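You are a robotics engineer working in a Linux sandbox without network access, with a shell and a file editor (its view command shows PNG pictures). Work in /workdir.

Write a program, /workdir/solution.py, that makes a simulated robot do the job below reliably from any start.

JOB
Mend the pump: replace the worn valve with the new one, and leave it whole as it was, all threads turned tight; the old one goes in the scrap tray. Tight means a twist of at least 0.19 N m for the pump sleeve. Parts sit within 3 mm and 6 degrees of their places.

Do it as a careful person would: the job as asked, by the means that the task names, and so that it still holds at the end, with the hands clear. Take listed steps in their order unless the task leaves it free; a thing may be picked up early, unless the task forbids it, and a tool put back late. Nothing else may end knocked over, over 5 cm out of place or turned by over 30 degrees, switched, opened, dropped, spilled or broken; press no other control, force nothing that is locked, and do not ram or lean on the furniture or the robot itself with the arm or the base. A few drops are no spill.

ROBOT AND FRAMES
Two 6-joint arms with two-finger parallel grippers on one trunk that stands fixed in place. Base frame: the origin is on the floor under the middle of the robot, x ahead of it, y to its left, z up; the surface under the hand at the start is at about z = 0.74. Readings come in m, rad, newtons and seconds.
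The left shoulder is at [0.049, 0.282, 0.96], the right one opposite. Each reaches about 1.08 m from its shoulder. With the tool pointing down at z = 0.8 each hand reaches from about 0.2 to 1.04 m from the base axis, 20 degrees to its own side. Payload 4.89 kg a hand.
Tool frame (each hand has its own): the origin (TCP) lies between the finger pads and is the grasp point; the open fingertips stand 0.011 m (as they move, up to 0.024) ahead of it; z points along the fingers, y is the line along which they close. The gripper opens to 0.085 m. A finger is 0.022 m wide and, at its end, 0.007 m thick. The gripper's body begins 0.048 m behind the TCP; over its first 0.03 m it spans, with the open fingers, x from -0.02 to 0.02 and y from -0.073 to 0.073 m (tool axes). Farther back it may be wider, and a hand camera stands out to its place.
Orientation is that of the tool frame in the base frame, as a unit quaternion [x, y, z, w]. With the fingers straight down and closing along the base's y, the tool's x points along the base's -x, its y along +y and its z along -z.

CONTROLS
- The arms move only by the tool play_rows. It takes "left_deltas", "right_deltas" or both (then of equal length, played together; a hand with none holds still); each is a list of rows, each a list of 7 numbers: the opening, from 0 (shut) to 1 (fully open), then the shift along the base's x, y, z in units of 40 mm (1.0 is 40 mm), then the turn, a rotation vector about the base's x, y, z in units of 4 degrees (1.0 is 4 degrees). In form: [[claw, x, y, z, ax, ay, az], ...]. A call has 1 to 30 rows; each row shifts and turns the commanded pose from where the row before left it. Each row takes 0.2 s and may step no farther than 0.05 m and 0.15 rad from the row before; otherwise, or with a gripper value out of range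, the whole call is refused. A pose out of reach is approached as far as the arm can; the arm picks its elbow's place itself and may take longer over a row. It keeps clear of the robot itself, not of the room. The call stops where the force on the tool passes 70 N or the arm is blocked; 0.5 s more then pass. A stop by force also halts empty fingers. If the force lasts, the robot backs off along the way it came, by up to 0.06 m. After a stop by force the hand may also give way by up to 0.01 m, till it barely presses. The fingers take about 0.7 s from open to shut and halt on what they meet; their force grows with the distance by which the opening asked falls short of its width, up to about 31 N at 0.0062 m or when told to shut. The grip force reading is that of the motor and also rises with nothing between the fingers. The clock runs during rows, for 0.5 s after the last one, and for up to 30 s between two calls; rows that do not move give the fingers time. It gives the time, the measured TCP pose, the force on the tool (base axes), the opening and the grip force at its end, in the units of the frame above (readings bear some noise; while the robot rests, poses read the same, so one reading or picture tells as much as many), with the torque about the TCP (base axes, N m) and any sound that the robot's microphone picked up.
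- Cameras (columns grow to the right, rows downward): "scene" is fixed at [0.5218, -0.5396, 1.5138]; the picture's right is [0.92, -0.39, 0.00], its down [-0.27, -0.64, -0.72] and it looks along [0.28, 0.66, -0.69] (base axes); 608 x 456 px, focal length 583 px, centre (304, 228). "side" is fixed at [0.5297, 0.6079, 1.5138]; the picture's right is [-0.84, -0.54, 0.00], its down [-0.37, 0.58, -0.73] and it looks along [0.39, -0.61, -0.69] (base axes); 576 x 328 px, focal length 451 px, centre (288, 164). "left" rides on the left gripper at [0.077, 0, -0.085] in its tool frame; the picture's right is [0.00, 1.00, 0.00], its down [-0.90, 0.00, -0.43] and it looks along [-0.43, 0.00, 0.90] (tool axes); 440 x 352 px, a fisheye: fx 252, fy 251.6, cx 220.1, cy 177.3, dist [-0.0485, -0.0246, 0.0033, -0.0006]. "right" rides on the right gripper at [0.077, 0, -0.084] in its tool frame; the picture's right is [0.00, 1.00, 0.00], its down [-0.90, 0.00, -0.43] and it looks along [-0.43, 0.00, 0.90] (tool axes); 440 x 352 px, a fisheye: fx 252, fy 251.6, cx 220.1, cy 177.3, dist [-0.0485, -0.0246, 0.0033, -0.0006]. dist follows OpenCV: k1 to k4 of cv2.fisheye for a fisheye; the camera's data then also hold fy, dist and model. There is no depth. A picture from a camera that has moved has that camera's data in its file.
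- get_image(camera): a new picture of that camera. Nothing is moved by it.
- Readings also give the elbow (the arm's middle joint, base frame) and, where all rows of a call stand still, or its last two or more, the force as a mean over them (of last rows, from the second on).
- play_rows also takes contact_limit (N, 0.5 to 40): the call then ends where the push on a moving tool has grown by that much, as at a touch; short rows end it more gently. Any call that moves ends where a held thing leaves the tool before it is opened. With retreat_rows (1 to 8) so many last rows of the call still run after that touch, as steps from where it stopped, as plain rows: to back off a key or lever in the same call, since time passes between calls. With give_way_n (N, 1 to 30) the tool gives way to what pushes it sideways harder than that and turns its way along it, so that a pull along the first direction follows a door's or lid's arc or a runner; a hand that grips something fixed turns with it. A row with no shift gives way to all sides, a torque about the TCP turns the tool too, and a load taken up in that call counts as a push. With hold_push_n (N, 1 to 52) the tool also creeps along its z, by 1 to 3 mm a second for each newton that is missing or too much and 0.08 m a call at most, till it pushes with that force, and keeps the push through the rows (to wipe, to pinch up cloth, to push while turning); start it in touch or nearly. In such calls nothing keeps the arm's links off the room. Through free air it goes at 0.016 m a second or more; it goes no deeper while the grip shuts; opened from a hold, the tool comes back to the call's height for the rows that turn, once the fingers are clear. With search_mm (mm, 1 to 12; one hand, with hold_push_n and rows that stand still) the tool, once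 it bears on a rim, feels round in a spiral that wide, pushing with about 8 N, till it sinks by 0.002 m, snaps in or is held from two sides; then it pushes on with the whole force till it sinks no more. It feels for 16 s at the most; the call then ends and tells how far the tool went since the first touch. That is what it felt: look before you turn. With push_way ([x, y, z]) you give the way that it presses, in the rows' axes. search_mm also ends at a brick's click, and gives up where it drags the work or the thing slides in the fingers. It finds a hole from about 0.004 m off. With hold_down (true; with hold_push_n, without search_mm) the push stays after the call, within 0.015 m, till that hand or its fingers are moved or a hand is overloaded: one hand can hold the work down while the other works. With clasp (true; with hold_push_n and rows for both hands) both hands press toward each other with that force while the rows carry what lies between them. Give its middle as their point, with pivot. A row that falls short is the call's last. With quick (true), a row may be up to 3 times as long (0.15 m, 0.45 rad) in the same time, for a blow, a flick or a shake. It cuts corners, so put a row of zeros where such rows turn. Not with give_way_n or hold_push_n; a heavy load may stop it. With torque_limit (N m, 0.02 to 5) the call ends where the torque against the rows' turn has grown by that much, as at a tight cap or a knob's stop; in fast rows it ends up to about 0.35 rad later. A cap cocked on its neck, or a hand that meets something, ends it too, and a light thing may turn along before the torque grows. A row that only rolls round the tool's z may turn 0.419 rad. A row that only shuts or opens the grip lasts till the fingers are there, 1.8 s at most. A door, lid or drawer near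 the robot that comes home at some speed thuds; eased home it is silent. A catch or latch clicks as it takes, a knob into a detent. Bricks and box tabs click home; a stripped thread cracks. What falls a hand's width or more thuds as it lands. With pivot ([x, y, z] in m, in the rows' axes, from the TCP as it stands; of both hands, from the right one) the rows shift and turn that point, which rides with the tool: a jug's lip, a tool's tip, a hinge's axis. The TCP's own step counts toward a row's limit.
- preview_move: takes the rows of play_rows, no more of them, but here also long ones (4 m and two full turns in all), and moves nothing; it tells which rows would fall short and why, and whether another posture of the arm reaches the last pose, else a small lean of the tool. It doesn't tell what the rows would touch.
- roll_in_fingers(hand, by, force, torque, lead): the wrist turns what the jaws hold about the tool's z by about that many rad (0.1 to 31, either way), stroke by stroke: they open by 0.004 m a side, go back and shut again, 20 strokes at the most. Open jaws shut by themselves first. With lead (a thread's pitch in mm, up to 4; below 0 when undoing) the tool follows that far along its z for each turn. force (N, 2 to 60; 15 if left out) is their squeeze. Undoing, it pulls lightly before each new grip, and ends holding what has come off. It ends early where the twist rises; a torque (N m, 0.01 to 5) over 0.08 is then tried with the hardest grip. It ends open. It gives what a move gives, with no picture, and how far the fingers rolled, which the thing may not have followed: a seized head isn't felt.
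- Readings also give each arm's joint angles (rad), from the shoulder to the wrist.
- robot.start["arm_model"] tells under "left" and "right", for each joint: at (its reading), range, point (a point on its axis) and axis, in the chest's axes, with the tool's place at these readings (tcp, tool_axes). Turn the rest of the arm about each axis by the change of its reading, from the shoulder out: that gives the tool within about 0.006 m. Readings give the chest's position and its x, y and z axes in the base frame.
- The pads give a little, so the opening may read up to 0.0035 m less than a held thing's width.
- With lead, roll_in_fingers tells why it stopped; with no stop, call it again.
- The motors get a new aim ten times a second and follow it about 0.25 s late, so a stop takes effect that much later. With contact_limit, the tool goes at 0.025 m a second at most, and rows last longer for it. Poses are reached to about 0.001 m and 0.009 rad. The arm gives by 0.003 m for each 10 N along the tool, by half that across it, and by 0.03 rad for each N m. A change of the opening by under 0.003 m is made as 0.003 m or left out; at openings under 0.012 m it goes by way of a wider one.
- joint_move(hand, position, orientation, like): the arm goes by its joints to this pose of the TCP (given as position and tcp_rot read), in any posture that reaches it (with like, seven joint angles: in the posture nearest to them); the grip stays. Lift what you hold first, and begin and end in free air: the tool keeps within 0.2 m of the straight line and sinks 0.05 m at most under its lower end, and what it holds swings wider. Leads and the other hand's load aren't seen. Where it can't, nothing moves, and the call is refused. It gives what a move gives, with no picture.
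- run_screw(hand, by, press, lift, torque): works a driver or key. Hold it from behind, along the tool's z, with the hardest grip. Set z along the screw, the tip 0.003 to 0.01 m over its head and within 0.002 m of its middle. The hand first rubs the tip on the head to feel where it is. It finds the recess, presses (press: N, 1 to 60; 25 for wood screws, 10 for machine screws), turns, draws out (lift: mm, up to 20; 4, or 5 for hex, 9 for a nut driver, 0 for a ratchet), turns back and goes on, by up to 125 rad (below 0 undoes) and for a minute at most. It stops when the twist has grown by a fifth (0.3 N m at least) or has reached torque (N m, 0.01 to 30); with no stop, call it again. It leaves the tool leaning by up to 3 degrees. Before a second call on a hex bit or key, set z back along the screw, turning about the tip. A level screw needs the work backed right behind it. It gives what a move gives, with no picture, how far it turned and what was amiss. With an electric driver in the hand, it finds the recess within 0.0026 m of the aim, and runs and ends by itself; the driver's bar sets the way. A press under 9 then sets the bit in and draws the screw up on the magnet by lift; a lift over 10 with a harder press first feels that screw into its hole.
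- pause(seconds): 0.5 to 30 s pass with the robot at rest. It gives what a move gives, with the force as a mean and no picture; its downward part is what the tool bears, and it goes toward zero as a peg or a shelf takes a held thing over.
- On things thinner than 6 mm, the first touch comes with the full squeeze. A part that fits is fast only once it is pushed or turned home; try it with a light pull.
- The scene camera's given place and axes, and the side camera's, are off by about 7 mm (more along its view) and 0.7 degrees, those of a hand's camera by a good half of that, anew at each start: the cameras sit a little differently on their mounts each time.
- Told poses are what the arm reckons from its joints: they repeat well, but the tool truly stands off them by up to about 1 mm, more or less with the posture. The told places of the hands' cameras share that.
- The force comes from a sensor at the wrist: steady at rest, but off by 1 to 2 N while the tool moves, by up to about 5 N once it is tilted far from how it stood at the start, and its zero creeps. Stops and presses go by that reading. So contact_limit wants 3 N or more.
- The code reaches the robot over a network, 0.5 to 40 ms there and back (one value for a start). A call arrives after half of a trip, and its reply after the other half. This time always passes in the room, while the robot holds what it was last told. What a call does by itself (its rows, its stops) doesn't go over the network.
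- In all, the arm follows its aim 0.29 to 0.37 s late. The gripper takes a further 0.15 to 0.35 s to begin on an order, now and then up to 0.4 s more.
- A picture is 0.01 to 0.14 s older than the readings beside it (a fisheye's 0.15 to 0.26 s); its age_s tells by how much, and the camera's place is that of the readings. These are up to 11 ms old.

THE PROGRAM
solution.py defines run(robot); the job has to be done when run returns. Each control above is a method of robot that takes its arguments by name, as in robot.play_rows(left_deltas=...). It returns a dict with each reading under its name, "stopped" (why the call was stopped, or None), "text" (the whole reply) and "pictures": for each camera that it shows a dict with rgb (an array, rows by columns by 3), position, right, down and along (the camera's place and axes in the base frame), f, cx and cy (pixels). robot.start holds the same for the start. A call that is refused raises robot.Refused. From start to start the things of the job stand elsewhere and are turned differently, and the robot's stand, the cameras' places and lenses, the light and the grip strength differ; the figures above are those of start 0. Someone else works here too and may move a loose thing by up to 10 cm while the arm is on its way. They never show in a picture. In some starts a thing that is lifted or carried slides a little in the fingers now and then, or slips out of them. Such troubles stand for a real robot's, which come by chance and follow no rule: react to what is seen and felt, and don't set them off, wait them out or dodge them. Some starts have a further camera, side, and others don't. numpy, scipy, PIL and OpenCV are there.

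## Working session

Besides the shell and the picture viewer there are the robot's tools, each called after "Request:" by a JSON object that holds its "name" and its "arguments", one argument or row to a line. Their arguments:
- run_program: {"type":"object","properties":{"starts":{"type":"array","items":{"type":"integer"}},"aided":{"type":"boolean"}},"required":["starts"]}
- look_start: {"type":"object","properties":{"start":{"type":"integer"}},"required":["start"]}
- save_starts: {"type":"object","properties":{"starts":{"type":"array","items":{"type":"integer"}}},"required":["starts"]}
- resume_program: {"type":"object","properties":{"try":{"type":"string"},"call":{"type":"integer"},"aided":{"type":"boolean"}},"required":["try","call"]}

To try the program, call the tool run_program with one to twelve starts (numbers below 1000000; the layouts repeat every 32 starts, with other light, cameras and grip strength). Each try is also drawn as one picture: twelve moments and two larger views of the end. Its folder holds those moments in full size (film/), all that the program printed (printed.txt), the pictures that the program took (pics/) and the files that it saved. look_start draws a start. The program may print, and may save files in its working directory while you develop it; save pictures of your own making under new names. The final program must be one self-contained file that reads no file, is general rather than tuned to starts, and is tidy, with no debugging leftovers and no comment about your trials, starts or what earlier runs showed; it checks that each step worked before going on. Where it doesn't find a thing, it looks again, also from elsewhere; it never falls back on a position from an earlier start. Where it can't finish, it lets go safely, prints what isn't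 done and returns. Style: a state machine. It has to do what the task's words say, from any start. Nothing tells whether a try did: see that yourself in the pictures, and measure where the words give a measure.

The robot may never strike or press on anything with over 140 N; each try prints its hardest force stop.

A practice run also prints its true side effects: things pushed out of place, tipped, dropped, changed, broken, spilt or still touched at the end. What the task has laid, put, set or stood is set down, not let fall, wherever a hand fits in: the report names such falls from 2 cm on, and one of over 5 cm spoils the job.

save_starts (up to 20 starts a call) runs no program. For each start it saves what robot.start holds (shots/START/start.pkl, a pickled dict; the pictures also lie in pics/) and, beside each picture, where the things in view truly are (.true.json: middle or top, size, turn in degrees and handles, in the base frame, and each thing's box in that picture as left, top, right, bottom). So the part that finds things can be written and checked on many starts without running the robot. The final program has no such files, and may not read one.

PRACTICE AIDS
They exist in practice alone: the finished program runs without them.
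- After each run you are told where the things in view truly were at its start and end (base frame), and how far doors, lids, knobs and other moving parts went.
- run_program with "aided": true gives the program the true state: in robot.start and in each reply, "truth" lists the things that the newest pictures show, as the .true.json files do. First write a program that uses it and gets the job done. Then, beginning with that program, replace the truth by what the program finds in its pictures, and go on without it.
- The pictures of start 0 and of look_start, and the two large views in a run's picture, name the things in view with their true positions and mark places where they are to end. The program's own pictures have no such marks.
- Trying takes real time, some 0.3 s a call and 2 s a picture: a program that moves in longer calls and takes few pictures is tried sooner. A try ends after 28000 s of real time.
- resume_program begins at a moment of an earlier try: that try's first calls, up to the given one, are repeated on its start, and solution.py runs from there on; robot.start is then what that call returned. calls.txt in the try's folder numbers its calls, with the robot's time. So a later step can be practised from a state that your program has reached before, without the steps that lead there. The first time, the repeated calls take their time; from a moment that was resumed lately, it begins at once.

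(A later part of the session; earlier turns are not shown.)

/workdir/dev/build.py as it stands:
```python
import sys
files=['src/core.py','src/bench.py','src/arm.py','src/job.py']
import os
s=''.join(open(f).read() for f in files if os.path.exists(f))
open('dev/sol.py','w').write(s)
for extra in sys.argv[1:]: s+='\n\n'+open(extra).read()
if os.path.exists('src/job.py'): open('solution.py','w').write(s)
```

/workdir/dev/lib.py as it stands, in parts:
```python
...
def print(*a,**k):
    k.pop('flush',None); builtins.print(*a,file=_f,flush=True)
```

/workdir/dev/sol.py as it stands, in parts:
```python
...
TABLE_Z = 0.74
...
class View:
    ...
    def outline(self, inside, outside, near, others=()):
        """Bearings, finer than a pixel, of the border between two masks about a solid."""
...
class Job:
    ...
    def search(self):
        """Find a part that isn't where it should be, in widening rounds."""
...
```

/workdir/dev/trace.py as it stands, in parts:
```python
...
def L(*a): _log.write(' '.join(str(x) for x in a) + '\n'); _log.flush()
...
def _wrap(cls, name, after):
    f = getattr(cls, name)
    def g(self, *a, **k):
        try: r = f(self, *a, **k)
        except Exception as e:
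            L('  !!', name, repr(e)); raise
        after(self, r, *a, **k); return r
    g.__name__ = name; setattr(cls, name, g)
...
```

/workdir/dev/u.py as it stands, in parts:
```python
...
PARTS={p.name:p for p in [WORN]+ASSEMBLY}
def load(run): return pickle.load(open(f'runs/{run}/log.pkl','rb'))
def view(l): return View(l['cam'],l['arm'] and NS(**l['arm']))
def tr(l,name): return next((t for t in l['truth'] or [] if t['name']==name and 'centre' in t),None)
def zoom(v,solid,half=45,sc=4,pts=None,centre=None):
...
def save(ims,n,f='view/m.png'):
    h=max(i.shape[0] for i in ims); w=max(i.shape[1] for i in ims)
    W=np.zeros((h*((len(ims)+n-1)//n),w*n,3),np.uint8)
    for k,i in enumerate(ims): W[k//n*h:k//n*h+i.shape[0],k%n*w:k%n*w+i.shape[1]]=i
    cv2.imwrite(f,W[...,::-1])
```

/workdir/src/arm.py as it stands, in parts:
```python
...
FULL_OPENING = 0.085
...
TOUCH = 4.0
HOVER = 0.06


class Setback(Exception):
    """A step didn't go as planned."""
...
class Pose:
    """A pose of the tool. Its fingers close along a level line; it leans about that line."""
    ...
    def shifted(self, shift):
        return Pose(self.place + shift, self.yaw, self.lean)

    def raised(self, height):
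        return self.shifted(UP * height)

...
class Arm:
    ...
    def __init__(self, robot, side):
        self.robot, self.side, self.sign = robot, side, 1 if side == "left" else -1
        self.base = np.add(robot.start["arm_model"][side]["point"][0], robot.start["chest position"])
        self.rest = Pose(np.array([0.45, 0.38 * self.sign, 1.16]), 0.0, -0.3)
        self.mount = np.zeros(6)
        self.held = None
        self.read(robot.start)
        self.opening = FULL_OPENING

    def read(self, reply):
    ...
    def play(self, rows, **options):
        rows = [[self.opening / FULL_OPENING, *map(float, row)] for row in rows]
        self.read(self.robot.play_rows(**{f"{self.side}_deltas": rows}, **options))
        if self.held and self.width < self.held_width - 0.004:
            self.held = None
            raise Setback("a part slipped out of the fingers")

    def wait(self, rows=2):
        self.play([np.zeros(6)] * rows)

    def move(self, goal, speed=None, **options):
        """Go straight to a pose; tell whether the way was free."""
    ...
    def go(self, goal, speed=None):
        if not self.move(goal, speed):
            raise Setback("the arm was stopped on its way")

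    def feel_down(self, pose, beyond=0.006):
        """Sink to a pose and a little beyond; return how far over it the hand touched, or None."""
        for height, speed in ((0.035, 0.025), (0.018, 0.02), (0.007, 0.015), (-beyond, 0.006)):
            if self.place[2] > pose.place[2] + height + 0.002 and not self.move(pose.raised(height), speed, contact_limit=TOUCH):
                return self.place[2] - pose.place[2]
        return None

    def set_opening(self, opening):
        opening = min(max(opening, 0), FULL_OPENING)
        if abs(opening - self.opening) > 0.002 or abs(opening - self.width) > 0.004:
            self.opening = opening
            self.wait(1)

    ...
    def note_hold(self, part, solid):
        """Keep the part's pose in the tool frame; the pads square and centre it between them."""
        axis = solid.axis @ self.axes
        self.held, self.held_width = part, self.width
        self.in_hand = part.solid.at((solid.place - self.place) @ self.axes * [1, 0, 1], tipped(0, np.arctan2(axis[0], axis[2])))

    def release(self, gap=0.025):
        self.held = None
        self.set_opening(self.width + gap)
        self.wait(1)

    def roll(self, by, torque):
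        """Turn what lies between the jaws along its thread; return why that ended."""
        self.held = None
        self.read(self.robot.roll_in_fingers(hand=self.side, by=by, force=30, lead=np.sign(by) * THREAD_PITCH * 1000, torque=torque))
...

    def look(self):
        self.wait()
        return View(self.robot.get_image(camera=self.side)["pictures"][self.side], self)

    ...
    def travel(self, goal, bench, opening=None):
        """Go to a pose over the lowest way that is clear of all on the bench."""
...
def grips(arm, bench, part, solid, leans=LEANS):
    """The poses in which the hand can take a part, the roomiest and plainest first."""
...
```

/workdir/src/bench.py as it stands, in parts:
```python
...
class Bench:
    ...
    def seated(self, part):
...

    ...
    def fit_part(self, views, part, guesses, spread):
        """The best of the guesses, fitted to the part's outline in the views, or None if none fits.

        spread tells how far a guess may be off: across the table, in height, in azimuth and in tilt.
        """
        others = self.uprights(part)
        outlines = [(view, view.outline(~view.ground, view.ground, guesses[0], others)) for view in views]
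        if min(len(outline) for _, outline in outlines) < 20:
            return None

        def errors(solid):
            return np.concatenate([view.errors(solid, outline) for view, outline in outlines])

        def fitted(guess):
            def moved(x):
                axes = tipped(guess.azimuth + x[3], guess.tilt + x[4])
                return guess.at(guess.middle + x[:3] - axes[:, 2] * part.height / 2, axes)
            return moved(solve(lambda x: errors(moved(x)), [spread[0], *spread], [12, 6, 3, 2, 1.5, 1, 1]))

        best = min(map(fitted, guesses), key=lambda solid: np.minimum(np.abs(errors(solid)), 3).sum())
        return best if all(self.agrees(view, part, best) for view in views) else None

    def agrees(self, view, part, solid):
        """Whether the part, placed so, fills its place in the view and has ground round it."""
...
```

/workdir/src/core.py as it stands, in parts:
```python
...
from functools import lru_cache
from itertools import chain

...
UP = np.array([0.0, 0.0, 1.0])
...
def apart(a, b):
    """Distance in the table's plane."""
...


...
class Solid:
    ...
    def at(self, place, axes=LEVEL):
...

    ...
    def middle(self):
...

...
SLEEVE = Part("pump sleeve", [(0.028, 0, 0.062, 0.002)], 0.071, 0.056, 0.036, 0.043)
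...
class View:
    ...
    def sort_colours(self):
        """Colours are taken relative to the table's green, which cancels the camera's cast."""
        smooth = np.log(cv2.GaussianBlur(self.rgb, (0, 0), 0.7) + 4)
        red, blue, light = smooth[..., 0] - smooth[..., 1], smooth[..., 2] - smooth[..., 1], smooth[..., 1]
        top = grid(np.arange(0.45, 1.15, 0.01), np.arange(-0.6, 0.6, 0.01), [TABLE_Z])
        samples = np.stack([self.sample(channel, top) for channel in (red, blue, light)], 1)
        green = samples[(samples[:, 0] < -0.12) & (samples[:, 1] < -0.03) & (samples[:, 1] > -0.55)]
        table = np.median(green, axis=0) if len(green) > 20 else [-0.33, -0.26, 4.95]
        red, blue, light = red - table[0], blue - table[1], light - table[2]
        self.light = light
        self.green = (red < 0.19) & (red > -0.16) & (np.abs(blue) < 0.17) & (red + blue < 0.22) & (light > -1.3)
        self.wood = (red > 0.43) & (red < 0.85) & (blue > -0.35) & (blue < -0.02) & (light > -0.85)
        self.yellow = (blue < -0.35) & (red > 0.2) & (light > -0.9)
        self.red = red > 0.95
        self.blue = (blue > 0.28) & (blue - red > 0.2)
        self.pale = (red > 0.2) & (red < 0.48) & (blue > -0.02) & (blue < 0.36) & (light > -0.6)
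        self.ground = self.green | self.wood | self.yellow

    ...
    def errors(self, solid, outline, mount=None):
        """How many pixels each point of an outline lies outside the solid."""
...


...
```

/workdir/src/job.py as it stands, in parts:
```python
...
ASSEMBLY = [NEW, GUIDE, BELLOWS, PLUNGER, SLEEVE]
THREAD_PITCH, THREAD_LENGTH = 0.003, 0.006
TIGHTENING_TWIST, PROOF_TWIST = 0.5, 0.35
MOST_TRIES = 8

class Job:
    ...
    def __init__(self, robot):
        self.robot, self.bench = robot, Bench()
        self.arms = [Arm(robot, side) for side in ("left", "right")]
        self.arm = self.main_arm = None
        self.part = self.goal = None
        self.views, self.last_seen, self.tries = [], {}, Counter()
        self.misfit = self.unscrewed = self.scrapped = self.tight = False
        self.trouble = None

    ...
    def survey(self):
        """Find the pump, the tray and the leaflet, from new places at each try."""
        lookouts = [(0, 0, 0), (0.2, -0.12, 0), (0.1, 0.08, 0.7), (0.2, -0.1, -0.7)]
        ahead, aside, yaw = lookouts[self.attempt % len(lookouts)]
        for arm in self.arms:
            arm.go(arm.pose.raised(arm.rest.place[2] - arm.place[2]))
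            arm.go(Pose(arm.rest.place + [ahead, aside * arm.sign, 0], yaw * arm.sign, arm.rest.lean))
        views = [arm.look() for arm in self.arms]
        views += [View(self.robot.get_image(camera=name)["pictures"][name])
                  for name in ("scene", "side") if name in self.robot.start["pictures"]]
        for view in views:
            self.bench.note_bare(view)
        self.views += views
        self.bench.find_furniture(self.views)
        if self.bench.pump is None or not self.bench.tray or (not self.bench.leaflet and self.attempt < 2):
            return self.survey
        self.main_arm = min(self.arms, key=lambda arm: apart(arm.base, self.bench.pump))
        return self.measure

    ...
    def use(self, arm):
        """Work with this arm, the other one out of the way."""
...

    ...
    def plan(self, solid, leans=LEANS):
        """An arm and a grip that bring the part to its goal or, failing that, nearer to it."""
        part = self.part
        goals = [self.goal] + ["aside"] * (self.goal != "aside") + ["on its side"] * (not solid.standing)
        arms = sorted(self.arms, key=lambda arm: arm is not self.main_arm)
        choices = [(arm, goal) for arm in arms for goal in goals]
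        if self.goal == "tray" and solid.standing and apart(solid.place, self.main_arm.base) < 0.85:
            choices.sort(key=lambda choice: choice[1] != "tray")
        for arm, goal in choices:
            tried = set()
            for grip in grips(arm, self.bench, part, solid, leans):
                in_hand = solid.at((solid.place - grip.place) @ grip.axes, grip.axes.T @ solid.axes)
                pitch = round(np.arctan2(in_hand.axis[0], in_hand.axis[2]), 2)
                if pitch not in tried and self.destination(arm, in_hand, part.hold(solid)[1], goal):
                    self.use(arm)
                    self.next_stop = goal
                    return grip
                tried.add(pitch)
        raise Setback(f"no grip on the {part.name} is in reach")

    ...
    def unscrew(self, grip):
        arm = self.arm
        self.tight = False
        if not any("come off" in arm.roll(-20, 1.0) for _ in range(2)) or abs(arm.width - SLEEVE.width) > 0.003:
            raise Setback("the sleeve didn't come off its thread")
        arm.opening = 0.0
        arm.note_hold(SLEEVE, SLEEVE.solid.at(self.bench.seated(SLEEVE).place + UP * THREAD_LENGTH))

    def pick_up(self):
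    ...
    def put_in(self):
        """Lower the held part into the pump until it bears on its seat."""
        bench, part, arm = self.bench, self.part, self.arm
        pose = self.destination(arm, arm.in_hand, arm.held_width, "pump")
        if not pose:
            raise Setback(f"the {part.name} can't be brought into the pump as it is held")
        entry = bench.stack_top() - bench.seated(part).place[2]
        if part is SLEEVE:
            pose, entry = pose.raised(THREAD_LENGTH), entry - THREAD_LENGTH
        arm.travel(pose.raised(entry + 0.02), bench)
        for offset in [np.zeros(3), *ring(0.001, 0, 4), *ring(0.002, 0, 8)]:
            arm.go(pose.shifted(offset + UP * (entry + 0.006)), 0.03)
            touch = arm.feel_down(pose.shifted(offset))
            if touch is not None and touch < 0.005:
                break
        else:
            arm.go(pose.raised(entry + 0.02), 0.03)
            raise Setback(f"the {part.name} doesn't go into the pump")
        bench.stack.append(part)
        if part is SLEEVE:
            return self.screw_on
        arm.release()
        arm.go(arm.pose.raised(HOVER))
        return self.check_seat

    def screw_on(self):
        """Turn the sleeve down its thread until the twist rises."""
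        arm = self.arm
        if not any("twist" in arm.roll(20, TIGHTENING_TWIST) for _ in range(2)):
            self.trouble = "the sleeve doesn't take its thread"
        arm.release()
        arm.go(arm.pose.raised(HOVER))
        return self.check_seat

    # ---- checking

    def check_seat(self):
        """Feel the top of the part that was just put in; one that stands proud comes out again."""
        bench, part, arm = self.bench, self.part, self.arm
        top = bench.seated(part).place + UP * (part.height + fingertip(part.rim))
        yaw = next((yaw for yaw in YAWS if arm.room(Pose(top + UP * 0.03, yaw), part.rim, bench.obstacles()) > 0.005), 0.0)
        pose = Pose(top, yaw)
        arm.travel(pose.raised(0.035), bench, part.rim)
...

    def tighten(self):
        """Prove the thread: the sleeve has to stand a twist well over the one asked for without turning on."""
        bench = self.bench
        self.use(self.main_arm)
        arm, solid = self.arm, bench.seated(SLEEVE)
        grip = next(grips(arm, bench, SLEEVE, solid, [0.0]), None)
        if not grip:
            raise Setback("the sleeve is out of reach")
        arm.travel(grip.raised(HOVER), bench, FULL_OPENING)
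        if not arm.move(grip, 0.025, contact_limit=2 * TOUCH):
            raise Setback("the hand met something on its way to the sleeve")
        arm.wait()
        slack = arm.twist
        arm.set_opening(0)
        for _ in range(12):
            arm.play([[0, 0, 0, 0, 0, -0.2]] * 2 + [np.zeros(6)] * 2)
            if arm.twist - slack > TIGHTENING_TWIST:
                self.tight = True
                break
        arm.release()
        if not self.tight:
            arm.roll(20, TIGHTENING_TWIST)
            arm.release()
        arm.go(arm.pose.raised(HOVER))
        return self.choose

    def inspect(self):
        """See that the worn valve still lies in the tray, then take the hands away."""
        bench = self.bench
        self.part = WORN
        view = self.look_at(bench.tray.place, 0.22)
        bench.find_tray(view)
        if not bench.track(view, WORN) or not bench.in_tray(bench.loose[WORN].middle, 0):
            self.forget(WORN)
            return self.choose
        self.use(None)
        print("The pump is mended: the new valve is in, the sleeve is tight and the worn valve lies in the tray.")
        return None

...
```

```bash
cd /workdir && python3 - <<'EOF'
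import pickle,glob,numpy as np
z=[]
for f in glob.glob('shots/*/start.pkl'):
    s=pickle.load(open(f,'rb')); z.append(s['left_position']+s['right_position'])
z=np.array(z); print(len(z)); print(z.min(0),z.max(0))
EOF
python3 - <<'EOF'
import re
p='/workdir/src/job.py'; s=open(p).read()
def rep(a,b):
    global s
    assert s.count(a)==1,(s.count(a),a); s=s.replace(a,b)
rep('''THREAD_PITCH, THREAD_LENGTH = 0.003, 0.006
TIGHTENING_TWIST, PROOF_TWIST = 0.5, 0.35
''','''THREAD_LENGTH = 0.006
TIGHTENING_TWIST, PROOF_TWIST = 0.5, 0.3
''')
rep('''        self.part = self.goal = None
        self.views, self.last_seen, self.tries = [], {}, Counter()
        self.misfit = self.unscrewed = self.scrapped = self.tight = False
''','''        self.part = self.goal = self.next_stop = None
        self.views, self.last_seen, self.tries, self.attempt = [], {}, Counter(), 0
        self.misfit = self.scrapped = self.tight = False
''')
rep('''            arm.go(arm.pose.raised(arm.rest.place[2] - arm.place[2]))
            arm.go(Pose(arm.rest.place + [ahead, aside * arm.sign, 0], yaw * arm.sign, arm.rest.lean))
''','''            if self.bench.pump is None:
                arm.go(arm.pose.raised(arm.rest.place[2] - arm.place[2]))
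            arm.travel(Pose(arm.rest.place + [ahead, aside * arm.sign, 0], yaw * arm.sign, arm.rest.lean), self.bench)
''')
rep('''        choices = [(arm, goal) for arm in arms for goal in goals]
        if self.goal == "tray" and solid.standing and apart(solid.place, self.main_arm.base) < 0.85:
            choices.sort(key=lambda choice: choice[1] != "tray")
        for arm, goal in choices:
''','''        for arm, goal in product(arms, goals):
''')
rep('''        arm.note_hold(SLEEVE, SLEEVE.solid.at(self.bench.seated(SLEEVE).place + UP * THREAD_LENGTH))
''','''        arm.note_hold(SLEEVE, SLEEVE.solid.at(arm.place + UP * (self.bench.seated(SLEEVE).place - grip.place)))
''')
a=s.index('        for offset in [np.zeros(3)'); b=s.index('        bench.stack.append(part)\n')
s=s[:a]+'''        arm.go(pose.raised(entry + 0.006), 0.03)
        touch = arm.feel_down(pose)
        for _ in range(3):
            if touch is None or touch < 0.0015 or not arm.feel_round():
                break
            pose = pose.shifted((arm.place - pose.place) * [1, 1, 0])
            touch = arm.feel_down(pose)
        if touch is None or touch > 0.005:
            arm.go(pose.raised(entry + 0.02), 0.03)
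            raise Setback(f"the {part.name} doesn't go into the pump")
'''+s[b:]
a=s.index('    def screw_on'); b=s.index('    # ---- checking')
s=s[:a]+'''    def screw_on(self):
        """Turn the sleeve down its thread, then prove with the wrist's sensor that it is tight."""
        arm = self.arm
        if any("twist" in arm.roll(20, TIGHTENING_TWIST) for _ in range(2)):
            self.tight = arm.wring(TIGHTENING_TWIST) > PROOF_TWIST
        arm.release()
        arm.go(arm.pose.raised(HOVER))
        return self.check_seat

'''+s[b:]
a=s.index('    def tighten'); b=s.index('    def inspect')
s=s[:a]+'''    def tighten(self):
        """Bring the hand round the sleeve again, which sits in its place but isn't proven tight."""
        bench = self.bench
        self.use(self.main_arm)
        grip = next(grips(self.arm, bench, SLEEVE, bench.seated(SLEEVE), [0.0]), None)
        if not grip:
            raise Setback("the sleeve is out of reach")
        self.arm.travel(grip.raised(HOVER), bench, FULL_OPENING)
        if not self.arm.move(grip, 0.025, contact_limit=2 * TOUCH):
            raise Setback("the hand met something on its way to the sleeve")
        return self.screw_on

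'''+s[b:]
open(p,'w').write(s)

p='/workdir/src/arm.py'; s=open(p).read()
rep('HOVER = 0.06\n','HOVER = 0.06\nTHREAD_PITCH = 0.003\n')
rep('''        self.held = None
        self.read(robot.start)
''','''        self.held = self.held_width = self.in_hand = None
        self.read(robot.start)
''')
rep('''    def set_opening(self''','''    def feel_round(self):
        """Let a held part that bears on a rim feel for its way in; tell whether it sank."""
        height = self.place[2]
        self.play([np.zeros(6)] * 2, hold_push_n=2 * TOUCH, search_mm=5)
        sank = height - self.place[2] > 0.002
        self.go(self.pose.raised(0.003), 0.015)
        return sank

    def set_opening(self''')
rep('''    def look(self):''','''    def wring(self, torque):
        """Grip and turn clockwise in small steps, up to a torque; return the twist reached."""
        self.wait()
        slack = self.twist
        self.set_opening(0)
        for _ in range(12):
            self.play([[0, 0, 0, 0, 0, -0.2]] * 2 + [np.zeros(6)] * 2)
            if slack - self.twist > torque:
                break
        return slack - self.twist

    def look(self):''')
open(p,'w').write(s)

p='/workdir/src/core.py'; s=open(p).read()
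rep('from itertools import chain','from itertools import chain, product')
rep('        self.light = light\n','')
open(p,'w').write(s)

p='/workdir/src/bench.py'; s=open(p).read()
rep('''        best = min(map(fitted, guesses), key=lambda solid: np.minimum(np.abs(errors(solid)), 3).sum())
        return best if all(self.agrees(view, part, best) for view in views) else None
''','''        grounded = [solid for guess in guesses if abs((solid := fitted(guess)).middle[2] - guess.middle[2]) < 0.008]
        best = min(grounded, key=lambda solid: np.minimum(np.abs(errors(solid)), 3).sum(), default=None)
        return best if best and all(self.agrees(view, part, best) for view in views) else None
''')
open(p,'w').write(s)
EOF
cat >> dev/trace.py <<'EOF'
_wrap(Arm, 'wring', lambda a, r, *x: L('   wring', round(r, 2), _T.get('pump sleeve', {}).get('yaw')))
_wrap(Arm, 'feel_round', lambda a, r: L('   round', r, np.round(a.place, 4)))
EOF
python3 --version; python3 dev/build.py dev/trace.py; python3 -c "import ast;ast.parse(open('solution.py').read())"
```

```text
32
[ 0.474   0.004   1.0556  0.4646 -0.4987  1.0491] [ 0.6826  0.5076  1.1568  0.6423 -0.0738  1.1538]
Python 3.13.15
```

Request:
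{"name": "run_program", "arguments": {
  "starts": [114,111,113,115,117,120,97,98,99,100,101,102],
  "aided": true
}}

```text
start 114: the program ran to its end; ended at 202 s after 90 calls; force stops 0; side effects: none; picture: runs/016_start114/film.png
truly, at the start (base frame, m): new valve middle [0.739, -0.224, 0.757], turned 111.0 degrees; pump plunger middle [0.81, -0.3, 0.875], turned 90.0 degrees; pump sleeve middle [0.81, -0.3, 0.842], turned 90.0 degrees; scrap tray top [0.846, -0.124, 0.744], turned 102.0 degrees; pump leaflet middle [0.583, -0.326, 0.873], turned 92.0 degrees
truly, at the end (base frame, m): new valve middle [0.739, -0.224, 0.757], turned 111.0 degrees; pump bellows middle [0.81, -0.3, 0.842], turned 90.0 degrees; pump plunger middle [0.81, -0.3, 0.875], turned 99.0 degrees; pump sleeve middle [0.881, -0.46, 0.771], turned 90.0 degrees; scrap tray top [0.846, -0.124, 0.744], turned 102.0 degrees; pump leaflet middle [0.583, -0.326, 0.873], turned 92.0 degrees
Stopped, because there is no clear way for the arm. Not done: the worn valve isn't in the tray; the new valve isn't in the pump; the pump plunger isn't in the pump; the pump sleeve isn't in the pump; the sleeve isn't proven tight.

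start 111: the program ran to its end; ended at 608 s after 350 calls; force stops 0; side effects: none; picture: runs/016_start111/film.png
truly, at the start (base frame, m): new valve middle [0.952, -0.03, 0.757], turned -161.0 degrees; pump plunger middle [0.84, 0.15, 0.875], turned -90.0 degrees; pump sleeve middle [0.84, 0.15, 0.842], turned -90.0 degrees; scrap tray top [0.867, -0.15, 0.744], turned -118.0 degrees
truly, at the end (base frame, m): new valve middle [0.84, 0.15, 0.828], turned -144.0 degrees; pump plunger middle [0.839, 0.15, 0.875], turned -90.0 degrees; pump sleeve middle [0.84, 0.15, 0.842], turned -91.0 degrees; worn valve middle [0.868, -0.149, 0.761], turned -120.0 degrees; scrap tray top [0.867, -0.15, 0.744], turned -118.0 degrees
The pump is mended: the new valve is in, the sleeve is tight and the worn valve lies in the tray.

start 113: the program ran to its end; ended at 549 s after 300 calls; force stops 0; side effects: none; picture: runs/016_start113/film.png
truly, at the start (base frame, m): new valve middle [0.882, 0.115, 0.757], turned -113.0 degrees; pump plunger middle [0.79, 0.1, 0.875], turned -90.0 degrees; pump sleeve middle [0.79, 0.1, 0.842], turned -90.0 degrees; scrap tray top [0.907, -0.118, 0.744], turned 132.0 degrees
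truly, at the end (base frame, m): new valve middle [0.79, 0.1, 0.828], turned -112.0 degrees; pump plunger middle [0.79, 0.099, 0.875], turned -90.0 degrees; pump sleeve middle [0.79, 0.1, 0.842], turned -91.0 degrees; worn valve middle [0.892, -0.114, 0.761], turned -109.0 degrees; scrap tray top [0.907, -0.119, 0.744], turned 132.0 degrees
The pump is mended: the new valve is in, the sleeve is tight and the worn valve lies in the tray.

start 115: the program ran to its end; ended at 568 s after 311 calls; force stops 0; side effects: none; picture: runs/016_start115/film.png
truly, at the start (base frame, m): new valve middle [0.973, -0.003, 0.757], turned -115.0 degrees; pump plunger middle [0.79, 0.1, 0.875], turned -90.0 degrees; pump sleeve middle [0.79, 0.1, 0.842], turned -90.0 degrees; scrap tray top [0.771, -0.166, 0.744], turned -28.0 degrees; scrap tray middle [0.771, -0.166, 0.751], turned -28.0 degrees
truly, at the end (base frame, m): new valve middle [0.79, 0.1, 0.828], turned -75.0 degrees; pump plunger middle [0.79, 0.1, 0.875], turned -91.0 degrees; pump sleeve middle [0.79, 0.1, 0.842], turned -96.0 degrees; worn valve middle [0.769, -0.17, 0.761], turned -90.0 degrees; scrap tray top [0.771, -0.166, 0.744], turned -28.0 degrees
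The pump is mended: the new valve is in, the sleeve is tight and the worn valve lies in the tray.

start 117: the program ran to its end; ended at 537 s after 298 calls; force stops 0; side effects: none; picture: runs/016_start117/film.png
truly, at the start (base frame, m): new valve middle [0.896, -0.187, 0.757], turned -27.0 degrees; pump plunger middle [0.79, 0.05, 0.875], turned -90.0 degrees; pump sleeve middle [0.79, 0.05, 0.842], turned -90.0 degrees; scrap tray top [0.658, -0.05, 0.744], turned -154.0 degrees; scrap tray middle [0.658, -0.05, 0.751], turned -154.0 degrees
truly, at the end (base frame, m): new valve middle [0.789, 0.05, 0.828], turned -11.0 degrees; pump plunger middle [0.79, 0.05, 0.875], turned -90.0 degrees; pump sleeve middle [0.79, 0.05, 0.842], turned -91.0 degrees; worn valve middle [0.658, -0.046, 0.761], turned -90.0 degrees; scrap tray top [0.658, -0.05, 0.744], turned -154.0 degrees
The pump is mended: the new valve is in, the sleeve is tight and the worn valve lies in the tray.

start 120: the program ran to its end; ended at 597 s after 315 calls; force stops 0; side effects: none; picture: runs/016_start120/film.png
truly, at the start (base frame, m): new valve middle [0.628, 0.105, 0.757], turned 100.0 degrees; pump plunger middle [0.74, 0.15, 0.875], turned -90.0 degrees; pump sleeve middle [0.74, 0.15, 0.842], turned -90.0 degrees; scrap tray top [0.861, -0.188, 0.744], turned -70.0 degrees; scrap tray middle [0.861, -0.188, 0.751], turned -70.0 degrees
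truly, at the end (base frame, m): new valve middle [0.74, 0.15, 0.828], turned 102.0 degrees; pump plunger middle [0.74, 0.15, 0.875], turned -90.0 degrees; pump sleeve middle [0.74, 0.15, 0.842], turned -92.0 degrees; worn valve middle [0.86, -0.192, 0.761], turned -105.0 degrees; scrap tray top [0.861, -0.188, 0.744], turned -70.0 degrees
The pump is mended: the new valve is in, the sleeve is tight and the worn valve lies in the tray.

start 97: the program ran to its end; ended at 516 s after 270 calls; force stops 0; side effects: none; picture: runs/016_start97/film.png
truly, at the start (base frame, m): new valve middle [0.905, 0.194, 0.757], turned -59.0 degrees; pump plunger middle [0.79, 0.2, 0.875], turned -90.0 degrees; pump sleeve middle [0.79, 0.2, 0.842], turned -90.0 degrees; scrap tray top [0.716, -0.038, 0.744], turned -73.0 degrees; scrap tray middle [0.716, -0.038, 0.751], turned -73.0 degrees
truly, at the end (base frame, m): new valve middle [0.79, 0.2, 0.828], turned -59.0 degrees; pump plunger middle [0.79, 0.2, 0.875], turned -90.0 degrees; pump sleeve middle [0.79, 0.2, 0.842], turned -91.0 degrees; worn valve middle [0.713, -0.037, 0.761], turned -90.0 degrees; scrap tray top [0.716, -0.038, 0.744], turned -73.0 degrees
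The pump is mended: the new valve is in, the sleeve is tight and the worn valve lies in the tray.

start 98: the program ran to its end; ended at 545 s after 288 calls; force stops 0; side effects: none; picture: runs/016_start98/film.png
truly, at the start (base frame, m): new valve middle [0.894, 0.008, 0.757], turned -131.0 degrees; pump plunger middle [0.79, 0.1, 0.875], turned -90.0 degrees; pump sleeve middle [0.79, 0.1, 0.842], turned -90.0 degrees; scrap tray top [0.708, -0.167, 0.744], turned -151.0 degrees; scrap tray middle [0.708, -0.167, 0.751], turned -151.0 degrees
truly, at the end (base frame, m): new valve middle [0.79, 0.1, 0.828], turned -130.0 degrees; pump plunger middle [0.79, 0.099, 0.875], turned -104.0 degrees; pump sleeve middle [0.79, 0.1, 0.842], turned -91.0 degrees; worn valve middle [0.727, -0.169, 0.761], turned -90.0 degrees; scrap tray top [0.709, -0.167, 0.744], turned -151.0 degrees
The pump is mended: the new valve is in, the sleeve is tight and the worn valve lies in the tray.

start 99: the program ran to its end; ended at 538 s after 288 calls; force stops 0; side effects: none; picture: runs/016_start99/film.png
truly, at the start (base frame, m): new valve middle [0.868, 0.222, 0.757], turned -117.0 degrees; pump plunger middle [0.74, 0.2, 0.875], turned -90.0 degrees; pump sleeve middle [0.74, 0.2, 0.842], turned -90.0 degrees; scrap tray top [0.792, -0.101, 0.744], turned 0.0 degrees; scrap tray middle [0.792, -0.101, 0.751], turned 0.0 degrees
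truly, at the end (base frame, m): new valve middle [0.739, 0.2, 0.828], turned -118.0 degrees; pump plunger middle [0.74, 0.2, 0.875], turned -90.0 degrees; pump sleeve middle [0.74, 0.2, 0.842], turned -90.0 degrees; worn valve middle [0.79, -0.098, 0.761], turned -90.0 degrees; scrap tray top [0.792, -0.101, 0.744], turned 0.0 degrees
The pump is mended: the new valve is in, the sleeve is tight and the worn valve lies in the tray.

start 100: the program ran to its end; ended at 522 s after 270 calls; force stops 0; side effects: none; picture: runs/016_start100/film.png
truly, at the start (base frame, m): new valve middle [0.702, 0.113, 0.757], turned -23.0 degrees; pump plunger middle [0.74, 0.25, 0.875], turned -90.0 degrees; pump sleeve middle [0.74, 0.25, 0.842], turned -90.0 degrees; scrap tray top [0.826, 0.098, 0.744], turned -60.0 degrees
truly, at the end (base frame, m): new valve middle [0.74, 0.25, 0.828], turned -22.0 degrees; pump plunger middle [0.74, 0.25, 0.875], turned -90.0 degrees; pump sleeve middle [0.74, 0.25, 0.842], turned -90.0 degrees; worn valve middle [0.829, 0.096, 0.761], turned -90.0 degrees; scrap tray top [0.826, 0.098, 0.744], turned -60.0 degrees
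The pump is mended: the new valve is in, the sleeve is tight and the worn valve lies in the tray.

start 101: the program ran to its end; ended at 526 s after 291 calls; force stops 0; side effects: none; picture: runs/016_start101/film.png
truly, at the start (base frame, m): new valve middle [0.834, 0.038, 0.757], turned -4.0 degrees; pump plunger middle [0.89, 0.15, 0.875], turned -90.0 degrees; pump sleeve middle [0.89, 0.15, 0.842], turned -90.0 degrees; scrap tray top [0.861, -0.089, 0.744], turned -80.0 degrees
truly, at the end (base frame, m): new valve middle [0.889, 0.15, 0.828], turned -4.0 degrees; pump plunger middle [0.889, 0.15, 0.875], turned -90.0 degrees; pump sleeve middle [0.89, 0.15, 0.842], turned -90.0 degrees; worn valve middle [0.853, -0.083, 0.761], turned -90.0 degrees; scrap tray top [0.861, -0.089, 0.744], turned -80.0 degrees
The pump is mended: the new valve is in, the sleeve is tight and the worn valve lies in the tray.

start 102: the program ran to its end; ended at 532 s after 268 calls; force stops 0; side effects: none; picture: runs/016_start102/film.png
truly, at the start (base frame, m): new valve middle [0.791, 0.147, 0.757], turned 50.0 degrees; pump plunger middle [0.84, 0.25, 0.875], turned -90.0 degrees; pump sleeve middle [0.84, 0.25, 0.842], turned -90.0 degrees; scrap tray top [0.823, 0.042, 0.744], turned -169.0 degrees
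truly, at the end (base frame, m): new valve middle [0.84, 0.25, 0.828], turned -10.0 degrees; pump plunger middle [0.84, 0.251, 0.875], turned -90.0 degrees; pump sleeve middle [0.84, 0.25, 0.842], turned -91.0 degrees; worn valve middle [0.824, 0.038, 0.761], turned -90.0 degrees; scrap tray top [0.823, 0.042, 0.744], turned -169.0 degrees
The pump is mended: the new valve is in, the sleeve is tight and the worn valve lies in the tray.
```

```bash
cd /workdir && cat runs/016_start114/log.txt | cut -c1-200; for s in 111 113 115 117 120 97 98 99 100 101 102; do echo "--- $s"; grep -E "!!|False|recover|round|wring|sound|END|pump True|search" runs/016_start$s/log.txt | cut -c1-150; done
```

```text
== survey None None t=0 call 0
   furniture [ 0.8075 -0.305   0.74  ] [ 0.838 -0.134  0.74 ] (array([ 0.59 , -0.342,  0.74 ]), 93) [0.583, -0.326, 0.873]
== measure None None t=9 call 10
   pump True [ 0.8104 -0.3001  0.74  ] mount [1.2, -1.1, -3.9, 8.7, -8.6, -4.4] err [0.4, -0.1]
   furniture [ 0.81036276 -0.30013926  0.74      ] [ 0.847 -0.122  0.74 ] (array([ 0.59 , -0.342,  0.74 ]), 93) [0.583, -0.326, 0.873]
== search new valve None t=32 call 25
   identify True [ 0.738 -0.226  0.751] at [0.7395, -0.2246, 0.757] tilt 0 az 0 err [0.5, -0.6, 0.0] truetilt 0
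== take_off pump sleeve aside t=44 call 34
   plan right aside [ 0.81  -0.3    0.861] yaw 0 lean 0
   take True 0.056 [-0.2, -0.0, 50.5] y -0.2
   stop: roll_in_fingers it has come off its thread and is still held
   roll [ 0.8106 -0.2999  0.8744] yaw 149 0.056
== set_down pump sleeve aside t=124 call 44
   feel 2.0 off [0.7, -0.3] F [0.3, -0.3, 0.4] w 0.056 yaw 0 lean 0 [0.881, -0.46, 0.771]
   track True at [0.8803, -0.4607, 0.771] tilt 0 az 180 err [-0.7, -0.7, -0.0] truetilt 0
== take_off pump plunger aside t=142 call 56
   plan right aside [ 0.807 -0.3    0.898] yaw 0 lean -10
   take True 0.0364 [4.0, 0.0, 39.8] y 0.8
== set_down pump plunger aside t=155 call 65
  !! Setback('there is no clear way for the arm')
== recover pump plunger aside t=155 call 65
== set_down pump plunger aside t=158 call 67
  !! Setback('there is no clear way for the arm')
== recover pump plunger aside t=158 call 67
== set_down pump plunger aside t=161 call 69
  !! Setback('there is no clear way for the arm')
== recover pump plunger aside t=161 call 69
== set_down pump plunger aside t=164 call 71
  !! Setback('there is no clear way for the arm')
== recover pump plunger aside t=164 call 71
== set_down pump plunger aside t=167 call 73
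  !! Setback('there is no clear way for the arm')
== recover pump plunger aside t=167 call 73
== set_down pump plunger aside t=170 call 75
  !! Setback('there is no clear way for the arm')
== recover pump plunger aside t=170 call 75
== set_down pump plunger aside t=172 call 77
  !! Setback('there is no clear way for the arm')
== recover pump plunger aside t=172 call 77
== set_down pump plunger aside t=175 call 79
  !! Setback('there is no clear way for the arm')
== recover pump plunger aside t=175 call 79
== give_up pump plunger aside t=178 call 81
END t=202 calls 90 real 139
--- 111
   pump True [0.839  0.1498 0.74  ] mount [1.2, -1.8, 7.0, -0.2, -0.2, -7.4] err [-1.0, -0.2]
== search new valve None t=32 call 25
  !! Setback('there is no clear way for the arm')
== recover new valve None t=45 call 34
== search new valve None t=48 call 37
  !! Setback('there is no clear way for the arm')
== recover new valve None t=48 call 37
  !! Setback('the arm fell short of its aim')
== recover new valve None t=51 call 40
== search new valve None t=53 call 42
  !! Setback('there is no clear way for the arm')
== recover new valve None t=53 call 42
== search new valve None t=55 call 44
  !! Setback("the valve guide can't be brought into the pump as it is held")
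== recover valve guide pump t=374 call 232
   round True [0.8419 0.1502 0.8559]
   wring 0.63 -91.0
   tray False [ 0.866 -0.152  0.74 ] [0.867, -0.15, 0.751]
END t=608 calls 350 real 395
--- 113
   pump True [0.7909 0.0997 0.74  ] mount [2.6, -1.8, -2.3, -0.6, 3.1, -1.2] err [0.9, -0.3]
== search new valve None t=31 call 25
   round True [0.7921 0.0998 0.8555]
   round True [0.7934 0.0988 0.8603]
   wring 0.58 -91.0
END t=549 calls 300 real 361
--- 115
   pump True [0.7897 0.1013 0.74  ] mount [5.6, 0.6, 7.1, -4.3, -1.0, -3.3] err [-0.3, 1.3]
== search new valve None t=32 call 25
   round True [0.7917 0.101  0.8571]
  !! Setback("the valve guide can't be brought into the pump as it is held")
== recover valve guide pump t=341 call 195
   wring 0.67 -96.0
END t=568 calls 311 real 371
--- 117
   pump True [0.7909 0.0503 0.74  ] mount [0.7, 7.4, -3.9, -8.2, -4.6, 0.5] err [0.9, 0.3]
== search new valve None t=32 call 25
  !! Setback('there is no clear way for the arm')
== recover new valve None t=45 call 34
== search new valve None t=48 call 37
   wring 1.08 -91.0
END t=537 calls 298 real 361
--- 120
   pump True [0.7398 0.1488 0.74  ] mount [0.0, -1.3, -1.7, -1.6, -5.9, 0.2] err [-0.2, -1.2]
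== search new valve None t=33 call 25
   tray False [ 0.859 -0.181  0.74 ] [0.861, -0.188, 0.751]
  !! Setback('there is no place for the worn valve')
== recover worn valve tray t=281 call 149
   round True [0.7429 0.1493 0.8551]
   wring 0.73 -92.0
END t=598 calls 315 real 386
--- 97
   pump True [0.7894 0.1997 0.74  ] mount [-1.5, -0.4, 2.5, -3.5, -0.8, -3.1] err [-0.6, -0.3]
== search new valve None t=32 call 25
   round True [0.7915 0.2004 0.855 ]
   wring 0.78 -91.0
END t=516 calls 270 real 332
--- 98
   pump True [0.7908 0.0992 0.74  ] mount [2.8, 2.6, 0.8, 1.8, -3.1, -0.9] err [0.8, -0.8]
== search new valve None t=32 call 25
  !! Setback('there is no clear way for the arm')
== recover new valve None t=43 call 33
== search new valve None t=46 call 36
   round False [0.7869 0.098  0.8538]
   round True [0.7911 0.0998 0.8554]
   wring 1.19 -91.0
END t=545 calls 288 real 356
--- 99
   pump True [0.7404 0.2005 0.74  ] mount [0.6, -0.6, -1.2, -5.0, -4.2, 1.1] err [0.4, 0.5]
== search new valve None t=34 call 25
  !! Setback("the valve guide can't be brought into the pump as it is held")
== recover valve guide pump t=304 call 170
   round True [0.7415 0.2001 0.8562]
   wring 0.74 -90.0
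END t=538 calls 288 real 353
--- 100
   pump True [0.7396 0.2506 0.74  ] mount [-5.6, 1.4, 2.0, -4.3, -1.2, -3.3] err [-0.4, 0.6]
== search new valve None t=32 call 25
   round True [0.7413 0.2492 0.8529]
   wring 0.77 -90.0
END t=522 calls 270 real 350
--- 101
   pump True [0.89 0.15 0.74] mount [-0.1, -0.8, -6.9, -4.0, -6.5, -3.0] err [-0.0, 0.0]
== search new valve None t=32 call 25
  !! Setback("the valve guide can't be brought into the pump as it is held")
== recover valve guide pump t=294 call 169
   round True [0.8911 0.1501 0.8559]
   wring 0.8 -90.0
END t=526 calls 291 real 341
--- 102
   pump True [0.8404 0.2502 0.74  ] mount [1.2, -1.0, 0.9, 6.9, -7.5, -6.1] err [0.4, 0.2]
== search new valve None t=33 call 25
   round False [0.8437 0.2494 0.8571]
   round True [0.8419 0.2497 0.8562]
   wring 0.89 -91.0
END t=532 calls 268 real 351
```

```bash
cd /workdir && grep -h -A6 "== pick_up valve guide pump" runs/016_start*/log.txt | grep -E "track|take|plan" | cut -c1-120 | head -60; echo; tail -22 runs/016_start115/log.txt | cut -c1-200; sed -n 1,22p runs/016_start111/log.txt | cut -c1-200
```

```text
   plan left pump [0.611 0.141 0.778] yaw 0 lean 0
   track True at [0.6108, 0.1409, 0.754] tilt 0 az -0 err [1.8, 0.9, -0.0] truetilt 0
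   track True at [0.6111, 0.1409, 0.754] tilt 0 az 0 err [2.1, 0.9, -0.0] truetilt 0
   take True 0.0209 [-0.6, 0.0, 38.5] y 0.3
   plan left pump [0.742 0.04  0.778] yaw 0 lean 0
   track True at [0.742, 0.04, 0.754] tilt 0 az 180 err [2.0, -0.0, -0.0] truetilt 0
   track True at [0.7428, 0.0398, 0.754] tilt 0 az 180 err [2.8, -0.2, -0.0] truetilt 0
   take True 0.0208 [-1.0, -0.0, 37.4] y -1.0
   plan left pump [0.76  0.04  0.778] yaw 0 lean 0
   track True at [0.7596, 0.0404, 0.754] tilt 0 az 180 err [1.6, 0.4, -0.0] truetilt 0
   track True at [0.7609, 0.0403, 0.754] tilt 0 az -0 err [2.9, 0.3, -0.0] truetilt 0
   take True 0.0208 [-0.8, -0.0, 38.2] y -0.2
   plan left pump [0.702 0.141 0.778] yaw 0 lean 0
   track True at [0.7019, 0.1409, 0.754] tilt 0 az -180 err [1.9, 0.9, -0.0] truetilt 0
   track True at [0.7024, 0.1411, 0.754] tilt 0 az 0 err [2.4, 1.1, -0.0] truetilt 0
   take True 0.0208 [0.6, 0.0, 38.2] y 0.3
   plan left pump [0.722 0.27  0.778] yaw 0 lean 0
   track True at [0.7218, 0.2704, 0.754] tilt 0 az 180 err [0.8, 0.4, -0.0] truetilt 0
   track True at [0.7226, 0.2705, 0.754] tilt 0 az 0 err [1.6, 0.5, -0.0] truetilt 0
   take True 0.0208 [-0.7, -0.0, 37.0] y -0.3
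   plan left pump [0.72  0.269 0.778] yaw 0 lean 0
   track True at [0.7193, 0.2692, 0.754] tilt 0 az -180 err [0.3, 0.2, -0.0] truetilt 0
   track True at [0.7197, 0.2693, 0.754] tilt 0 az -180 err [0.7, 0.3, -0.0] truetilt 0
   take True 0.0208 [-0.2, 0.0, 38.7] y 0.3
   plan left pump [0.671 0.219 0.778] yaw 0 lean 0
   track True at [0.6726, 0.2193, 0.754] tilt 0 az 180 err [3.6, -0.7, -0.0] truetilt 0
   track True at [0.6727, 0.2193, 0.754] tilt 0 az 180 err [3.7, -0.7, -0.0] truetilt 0
   take True 0.0207 [-0.7, -0.0, 38.2] y -0.3
   plan left pump [ 0.672 -0.019  0.778] yaw 0 lean 0
   track True at [0.6728, -0.0195, 0.754] tilt 0 az -180 err [1.8, 1.5, -0.0] truetilt 0
   track True at [0.6723, -0.0194, 0.754] tilt 0 az 180 err [1.3, 1.6, -0.0] truetilt 0
   take True 0.0208 [0.9, 0.0, 37.1] y 0.1
   plan left pump [ 0.67  -0.019  0.778] yaw 0 lean 0
   track True at [0.6694, -0.0192, 0.754] tilt 0 az 0 err [1.4, 1.8, -0.0] truetilt 0
   track True at [0.6695, -0.0197, 0.754] tilt 0 az -180 err [1.5, 1.3, -0.0] truetilt 0
   take True 0.0208 [-0.4, -0.0, 38.5] y -0.4
   plan left pump [0.552 0.051 0.778] yaw 0 lean 0
   track True at [0.5517, 0.0507, 0.754] tilt 0 az -180 err [2.7, 0.7, -0.0] truetilt 0
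   track True at [0.5518, 0.0505, 0.754] tilt 0 az 180 err [2.8, 0.5, -0.0] truetilt 0
   take True 0.0208 [-0.6, -0.0, 38.4] y -0.9
   plan left pump [0.612 0.01  0.778] yaw 0 lean 0
   track True at [0.6114, 0.0099, 0.754] tilt 0 az 180 err [1.4, -1.1, -0.0] truetilt 0
   track True at [0.6123, 0.0097, 0.754] tilt 0 az 0 err [2.3, -1.3, -0.0] truetilt 0
   take True 0.0209 [-0.3, -0.0, 38.0] y -0.9
   plan left pump [0.632 0.09  0.778] yaw 0 lean 0
   track True at [0.6323, 0.09, 0.754] tilt 0 az 180 err [1.3, -0.0, -0.0] truetilt 0
   track True at [0.6326, 0.0901, 0.754] tilt 0 az 180 err [1.6, 0.1, -0.0] truetilt 0
   take True 0.0207 [-0.1, -0.0, 38.2] y -0.2
   plan left pump [0.671 0.22  0.778] yaw 0 lean 0
   track True at [0.6707, 0.2197, 0.754] tilt 0 az 180 err [1.7, -0.3, -0.0] truetilt 0
   track True at [0.6716, 0.2198, 0.754] tilt 0 az 180 err [2.6, -0.2, -0.0] truetilt 0
   take True 0.0207 [-0.4, 0.0, 37.7] y 0.4
   plan left pump [0.621 0.32  0.778] yaw 0 lean 0
   track True at [0.622, 0.3205, 0.754] tilt 0 az 180 err [2.0, 0.5, -0.0] truetilt 0
   track True at [0.6223, 0.3204, 0.754] tilt 0 az -180 err [2.3, 0.4, -0.0] truetilt 0
   take True 0.0207 [-0.0, -0.0, 37.6] y -0.8
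   plan left pump [0.619 0.32  0.778] yaw 0 lean 0
   track True at [0.6185, 0.3204, 0.754] tilt 0 az 0 err [1.5, 0.4, -0.0] truetilt 0
   track True at [0.6198, 0.3208, 0.754] tilt 0 az 0 err [2.8, 0.8, -0.0] truetilt 0
   take True 0.0207 [-0.7, 0.0, 38.8] y 0.5

   take True 0.0364 [-0.4, 0.0, 37.5] y 0.2
== put_in pump plunger pump t=434 call 264
   feel 0.1 off [-0.0, 0.5] F [0.0, 0.4, 1.0] w 0.0364 yaw 0 lean 0 [0.79, 0.101, 0.875]
== check_seat pump plunger pump t=448 call 273
   feel 0.8 off [-0.3, 0.4] F [-0.5, 0.7, 1.1] w 0.014 yaw 0 lean 0 [0.79, 0.101, 0.875]
== pick_up pump sleeve pump t=456 call 278
   plan left pump [0.65 0.1  0.79] yaw 0 lean 0
   track True at [0.65, 0.1005, 0.771] tilt 0 az 180 err [-0.0, 2.5, -0.0] truetilt 0
   track True at [0.6502, 0.1001, 0.771] tilt 0 az 180 err [0.2, 2.1, -0.0] truetilt 0
   take True 0.0556 [-0.9, -0.0, 48.6] y -1.0
== put_in pump sleeve pump t=468 call 287
   feel 0.9 off [0.1, -0.1] F [0.2, -0.1, 0.5] w 0.0556 yaw 0 lean 0 [0.79, 0.1, 0.848]
== screw_on pump sleeve pump t=482 call 295
   stop: roll_in_fingers the twist at the wrist rose to the torque asked for
   roll [0.791  0.1009 0.861 ] yaw -18 0.0692
   wring 0.67 -96.0
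== check_seat pump sleeve pump t=552 call 302
   feel 0.9 off [0.1, -0.0] F [0.1, 0.7, 1.1] w 0.0432 yaw 0 lean 0 [0.79, 0.1, 0.842]
== inspect pump sleeve None t=560 call 307
   tray True [ 0.774 -0.164  0.74 ] [0.771, -0.166, 0.751]
   track True at [0.7695, -0.1686, 0.761] tilt 0 az 180 err [0.5, 1.4, -0.0] truetilt 0
END t=568 calls 311 real 371
== survey None None t=0 call 0
   furniture [0.8375 0.1525 0.74  ] [ 0.866 -0.144  0.74 ] (array([1.156, 0.126, 0.74 ]), -95) None
== measure None None t=8 call 10
   pump True [0.839  0.1498 0.74  ] mount [1.2, -1.8, 7.0, -0.2, -0.2, -7.4] err [-1.0, -0.2]
   furniture [0.83903036 0.14980166 0.74      ] [ 0.869 -0.15   0.74 ] (array([1.16 , 0.126, 0.74 ]), -95) [1.155, 0.123, 0.873]
== search new valve None t=32 call 25
  !! Setback('there is no clear way for the arm')
== recover new valve None t=45 call 34
== search new valve None t=48 call 37
  !! Setback('there is no clear way for the arm')
== recover new valve None t=48 call 37
  !! Setback('the arm fell short of its aim')
== recover new valve None t=51 call 40
== search new valve None t=53 call 42
  !! Setback('there is no clear way for the arm')
== recover new valve None t=53 call 42
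== search new valve None t=55 call 44
   identify True [ 0.949 -0.029  0.751] at [0.9516, -0.0299, 0.757] tilt 0 az -180 err [-0.4, 0.1, 0.0] truetilt 0
== take_off pump sleeve aside t=71 call 55
   plan left aside [0.839 0.15  0.861] yaw 0 lean 0
   take True 0.0559 [0.1, -0.0, 50.7] y -0.2
   stop: roll_in_fingers it has come off its thread and is still held
```

```bash
cd /workdir && cat > dev/errs.py <<'EOF'
import sys,glob,re,numpy as np
from collections import defaultdict
D=defaultdict(list)
for f in sorted(glob.glob(f'runs/{sys.argv[1]}_*/log.txt')):
    k=0
    for l in open(f):
        if l.startswith('=='): st=l.split(' t=')[0][3:]; k=0
        m=re.search(r'track True.*err \[(.*?)\]',l)
        if m: D[st,k].append(eval(m.group(1))[:2]); k+=1
        m=re.search(r'pump True.*err \[(.*?)\]',l)
        if m: D['pump',0].append(eval(m.group(1))[:2])
for k in sorted(D): a=np.array(D[k]); print(k,len(a),a.mean(0).round(1),a.std(0).round(1),np.abs(a).max(0))
EOF
python3 dev/errs.py 016
```

```text
('inspect pump sleeve None', 0) 11 [ 0.8 -0.1] [0.7 0.8] [2.  1.7]
('pick_up new valve pump', 0) 14 [1.  0.1] [0.8 0.8] [2.9 1.7]
('pick_up new valve pump', 1) 14 [1.5 0.1] [1.  0.7] [4.4 1.7]
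('pick_up pump bellows pump', 0) 11 [1.  0.2] [0.7 0.7] [2.4 1.2]
('pick_up pump bellows pump', 1) 11 [1.3 0.2] [0.7 0.6] [2.4 1.1]
('pick_up pump plunger pump', 0) 11 [0.3 0.2] [0.7 0.8] [1.5 1.9]
('pick_up pump plunger pump', 1) 11 [0.5 0.1] [0.7 0.7] [1.7 1.8]
('pick_up pump sleeve pump', 0) 11 [-0.   0.6] [0.7 1.1] [1.4 2.5]
('pick_up pump sleeve pump', 1) 11 [0.5 0.4] [0.7 0.8] [2.  2.1]
('pick_up valve guide pump', 0) 15 [1.7 0.4] [0.7 0.7] [3.6 1.8]
('pick_up valve guide pump', 1) 15 [2.2 0.4] [0.7 0.7] [3.7 1.6]
('pick_up worn valve tray', 0) 4 [ 0.9 -0.8] [0.7 0.5] [1.9 1.4]
('pick_up worn valve tray', 1) 4 [ 2.  -0.9] [0.8 0.5] [3.3 1.6]
('pump', 0) 12 [0.1 0. ] [0.6 0.6] [1.  1.3]
('set_down new valve pump', 0) 3 [1.1 0.5] [0.6 0.6] [1.9 1.3]
('set_down pump bellows aside', 0) 11 [1.1 0.2] [0.6 0.7] [2.  1.4]
('set_down pump plunger aside', 0) 11 [0.3 0.2] [0.7 0.7] [1.5 1.7]
('set_down pump sleeve aside', 0) 12 [-0.2  0.3] [0.6 0.9] [1.1 2.1]
('set_down valve guide aside', 0) 11 [1.8 0.2] [0.6 0.8] [2.6 1.7]
('set_down valve guide pump', 0) 4 [1.6 0.6] [0.7 0.7] [2.3 1.8]
('set_down worn valve tray', 0) 15 [ 0.8 -0.3] [0.7 0.8] [2.1 1.7]
```

```bash
cd /workdir && cat > /tmp/a.py <<'EOF'
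exec(open('dev/u.py').read())
ims=[]
for run in ['016_start100','016_start117','016_start99']:
    L=load(run)
    for name in ['valve guide','new valve','pump bellows']:
        ls=[l for l in L if l['state']=='pick_up' and l['part']==name]
        l=ls[-1]; v=view(l); t=tr(l,name); p=PARTS[name]
        s=p.solid.at([*t['centre'][:2],TABLE_Z])
        o=v.outline(~v.ground,v.ground,s)
        ims.append(zoom(v,s,50,4,o))
save(ims,3)
EOF
python3 /tmp/a.py
```

```text
(no output)
```

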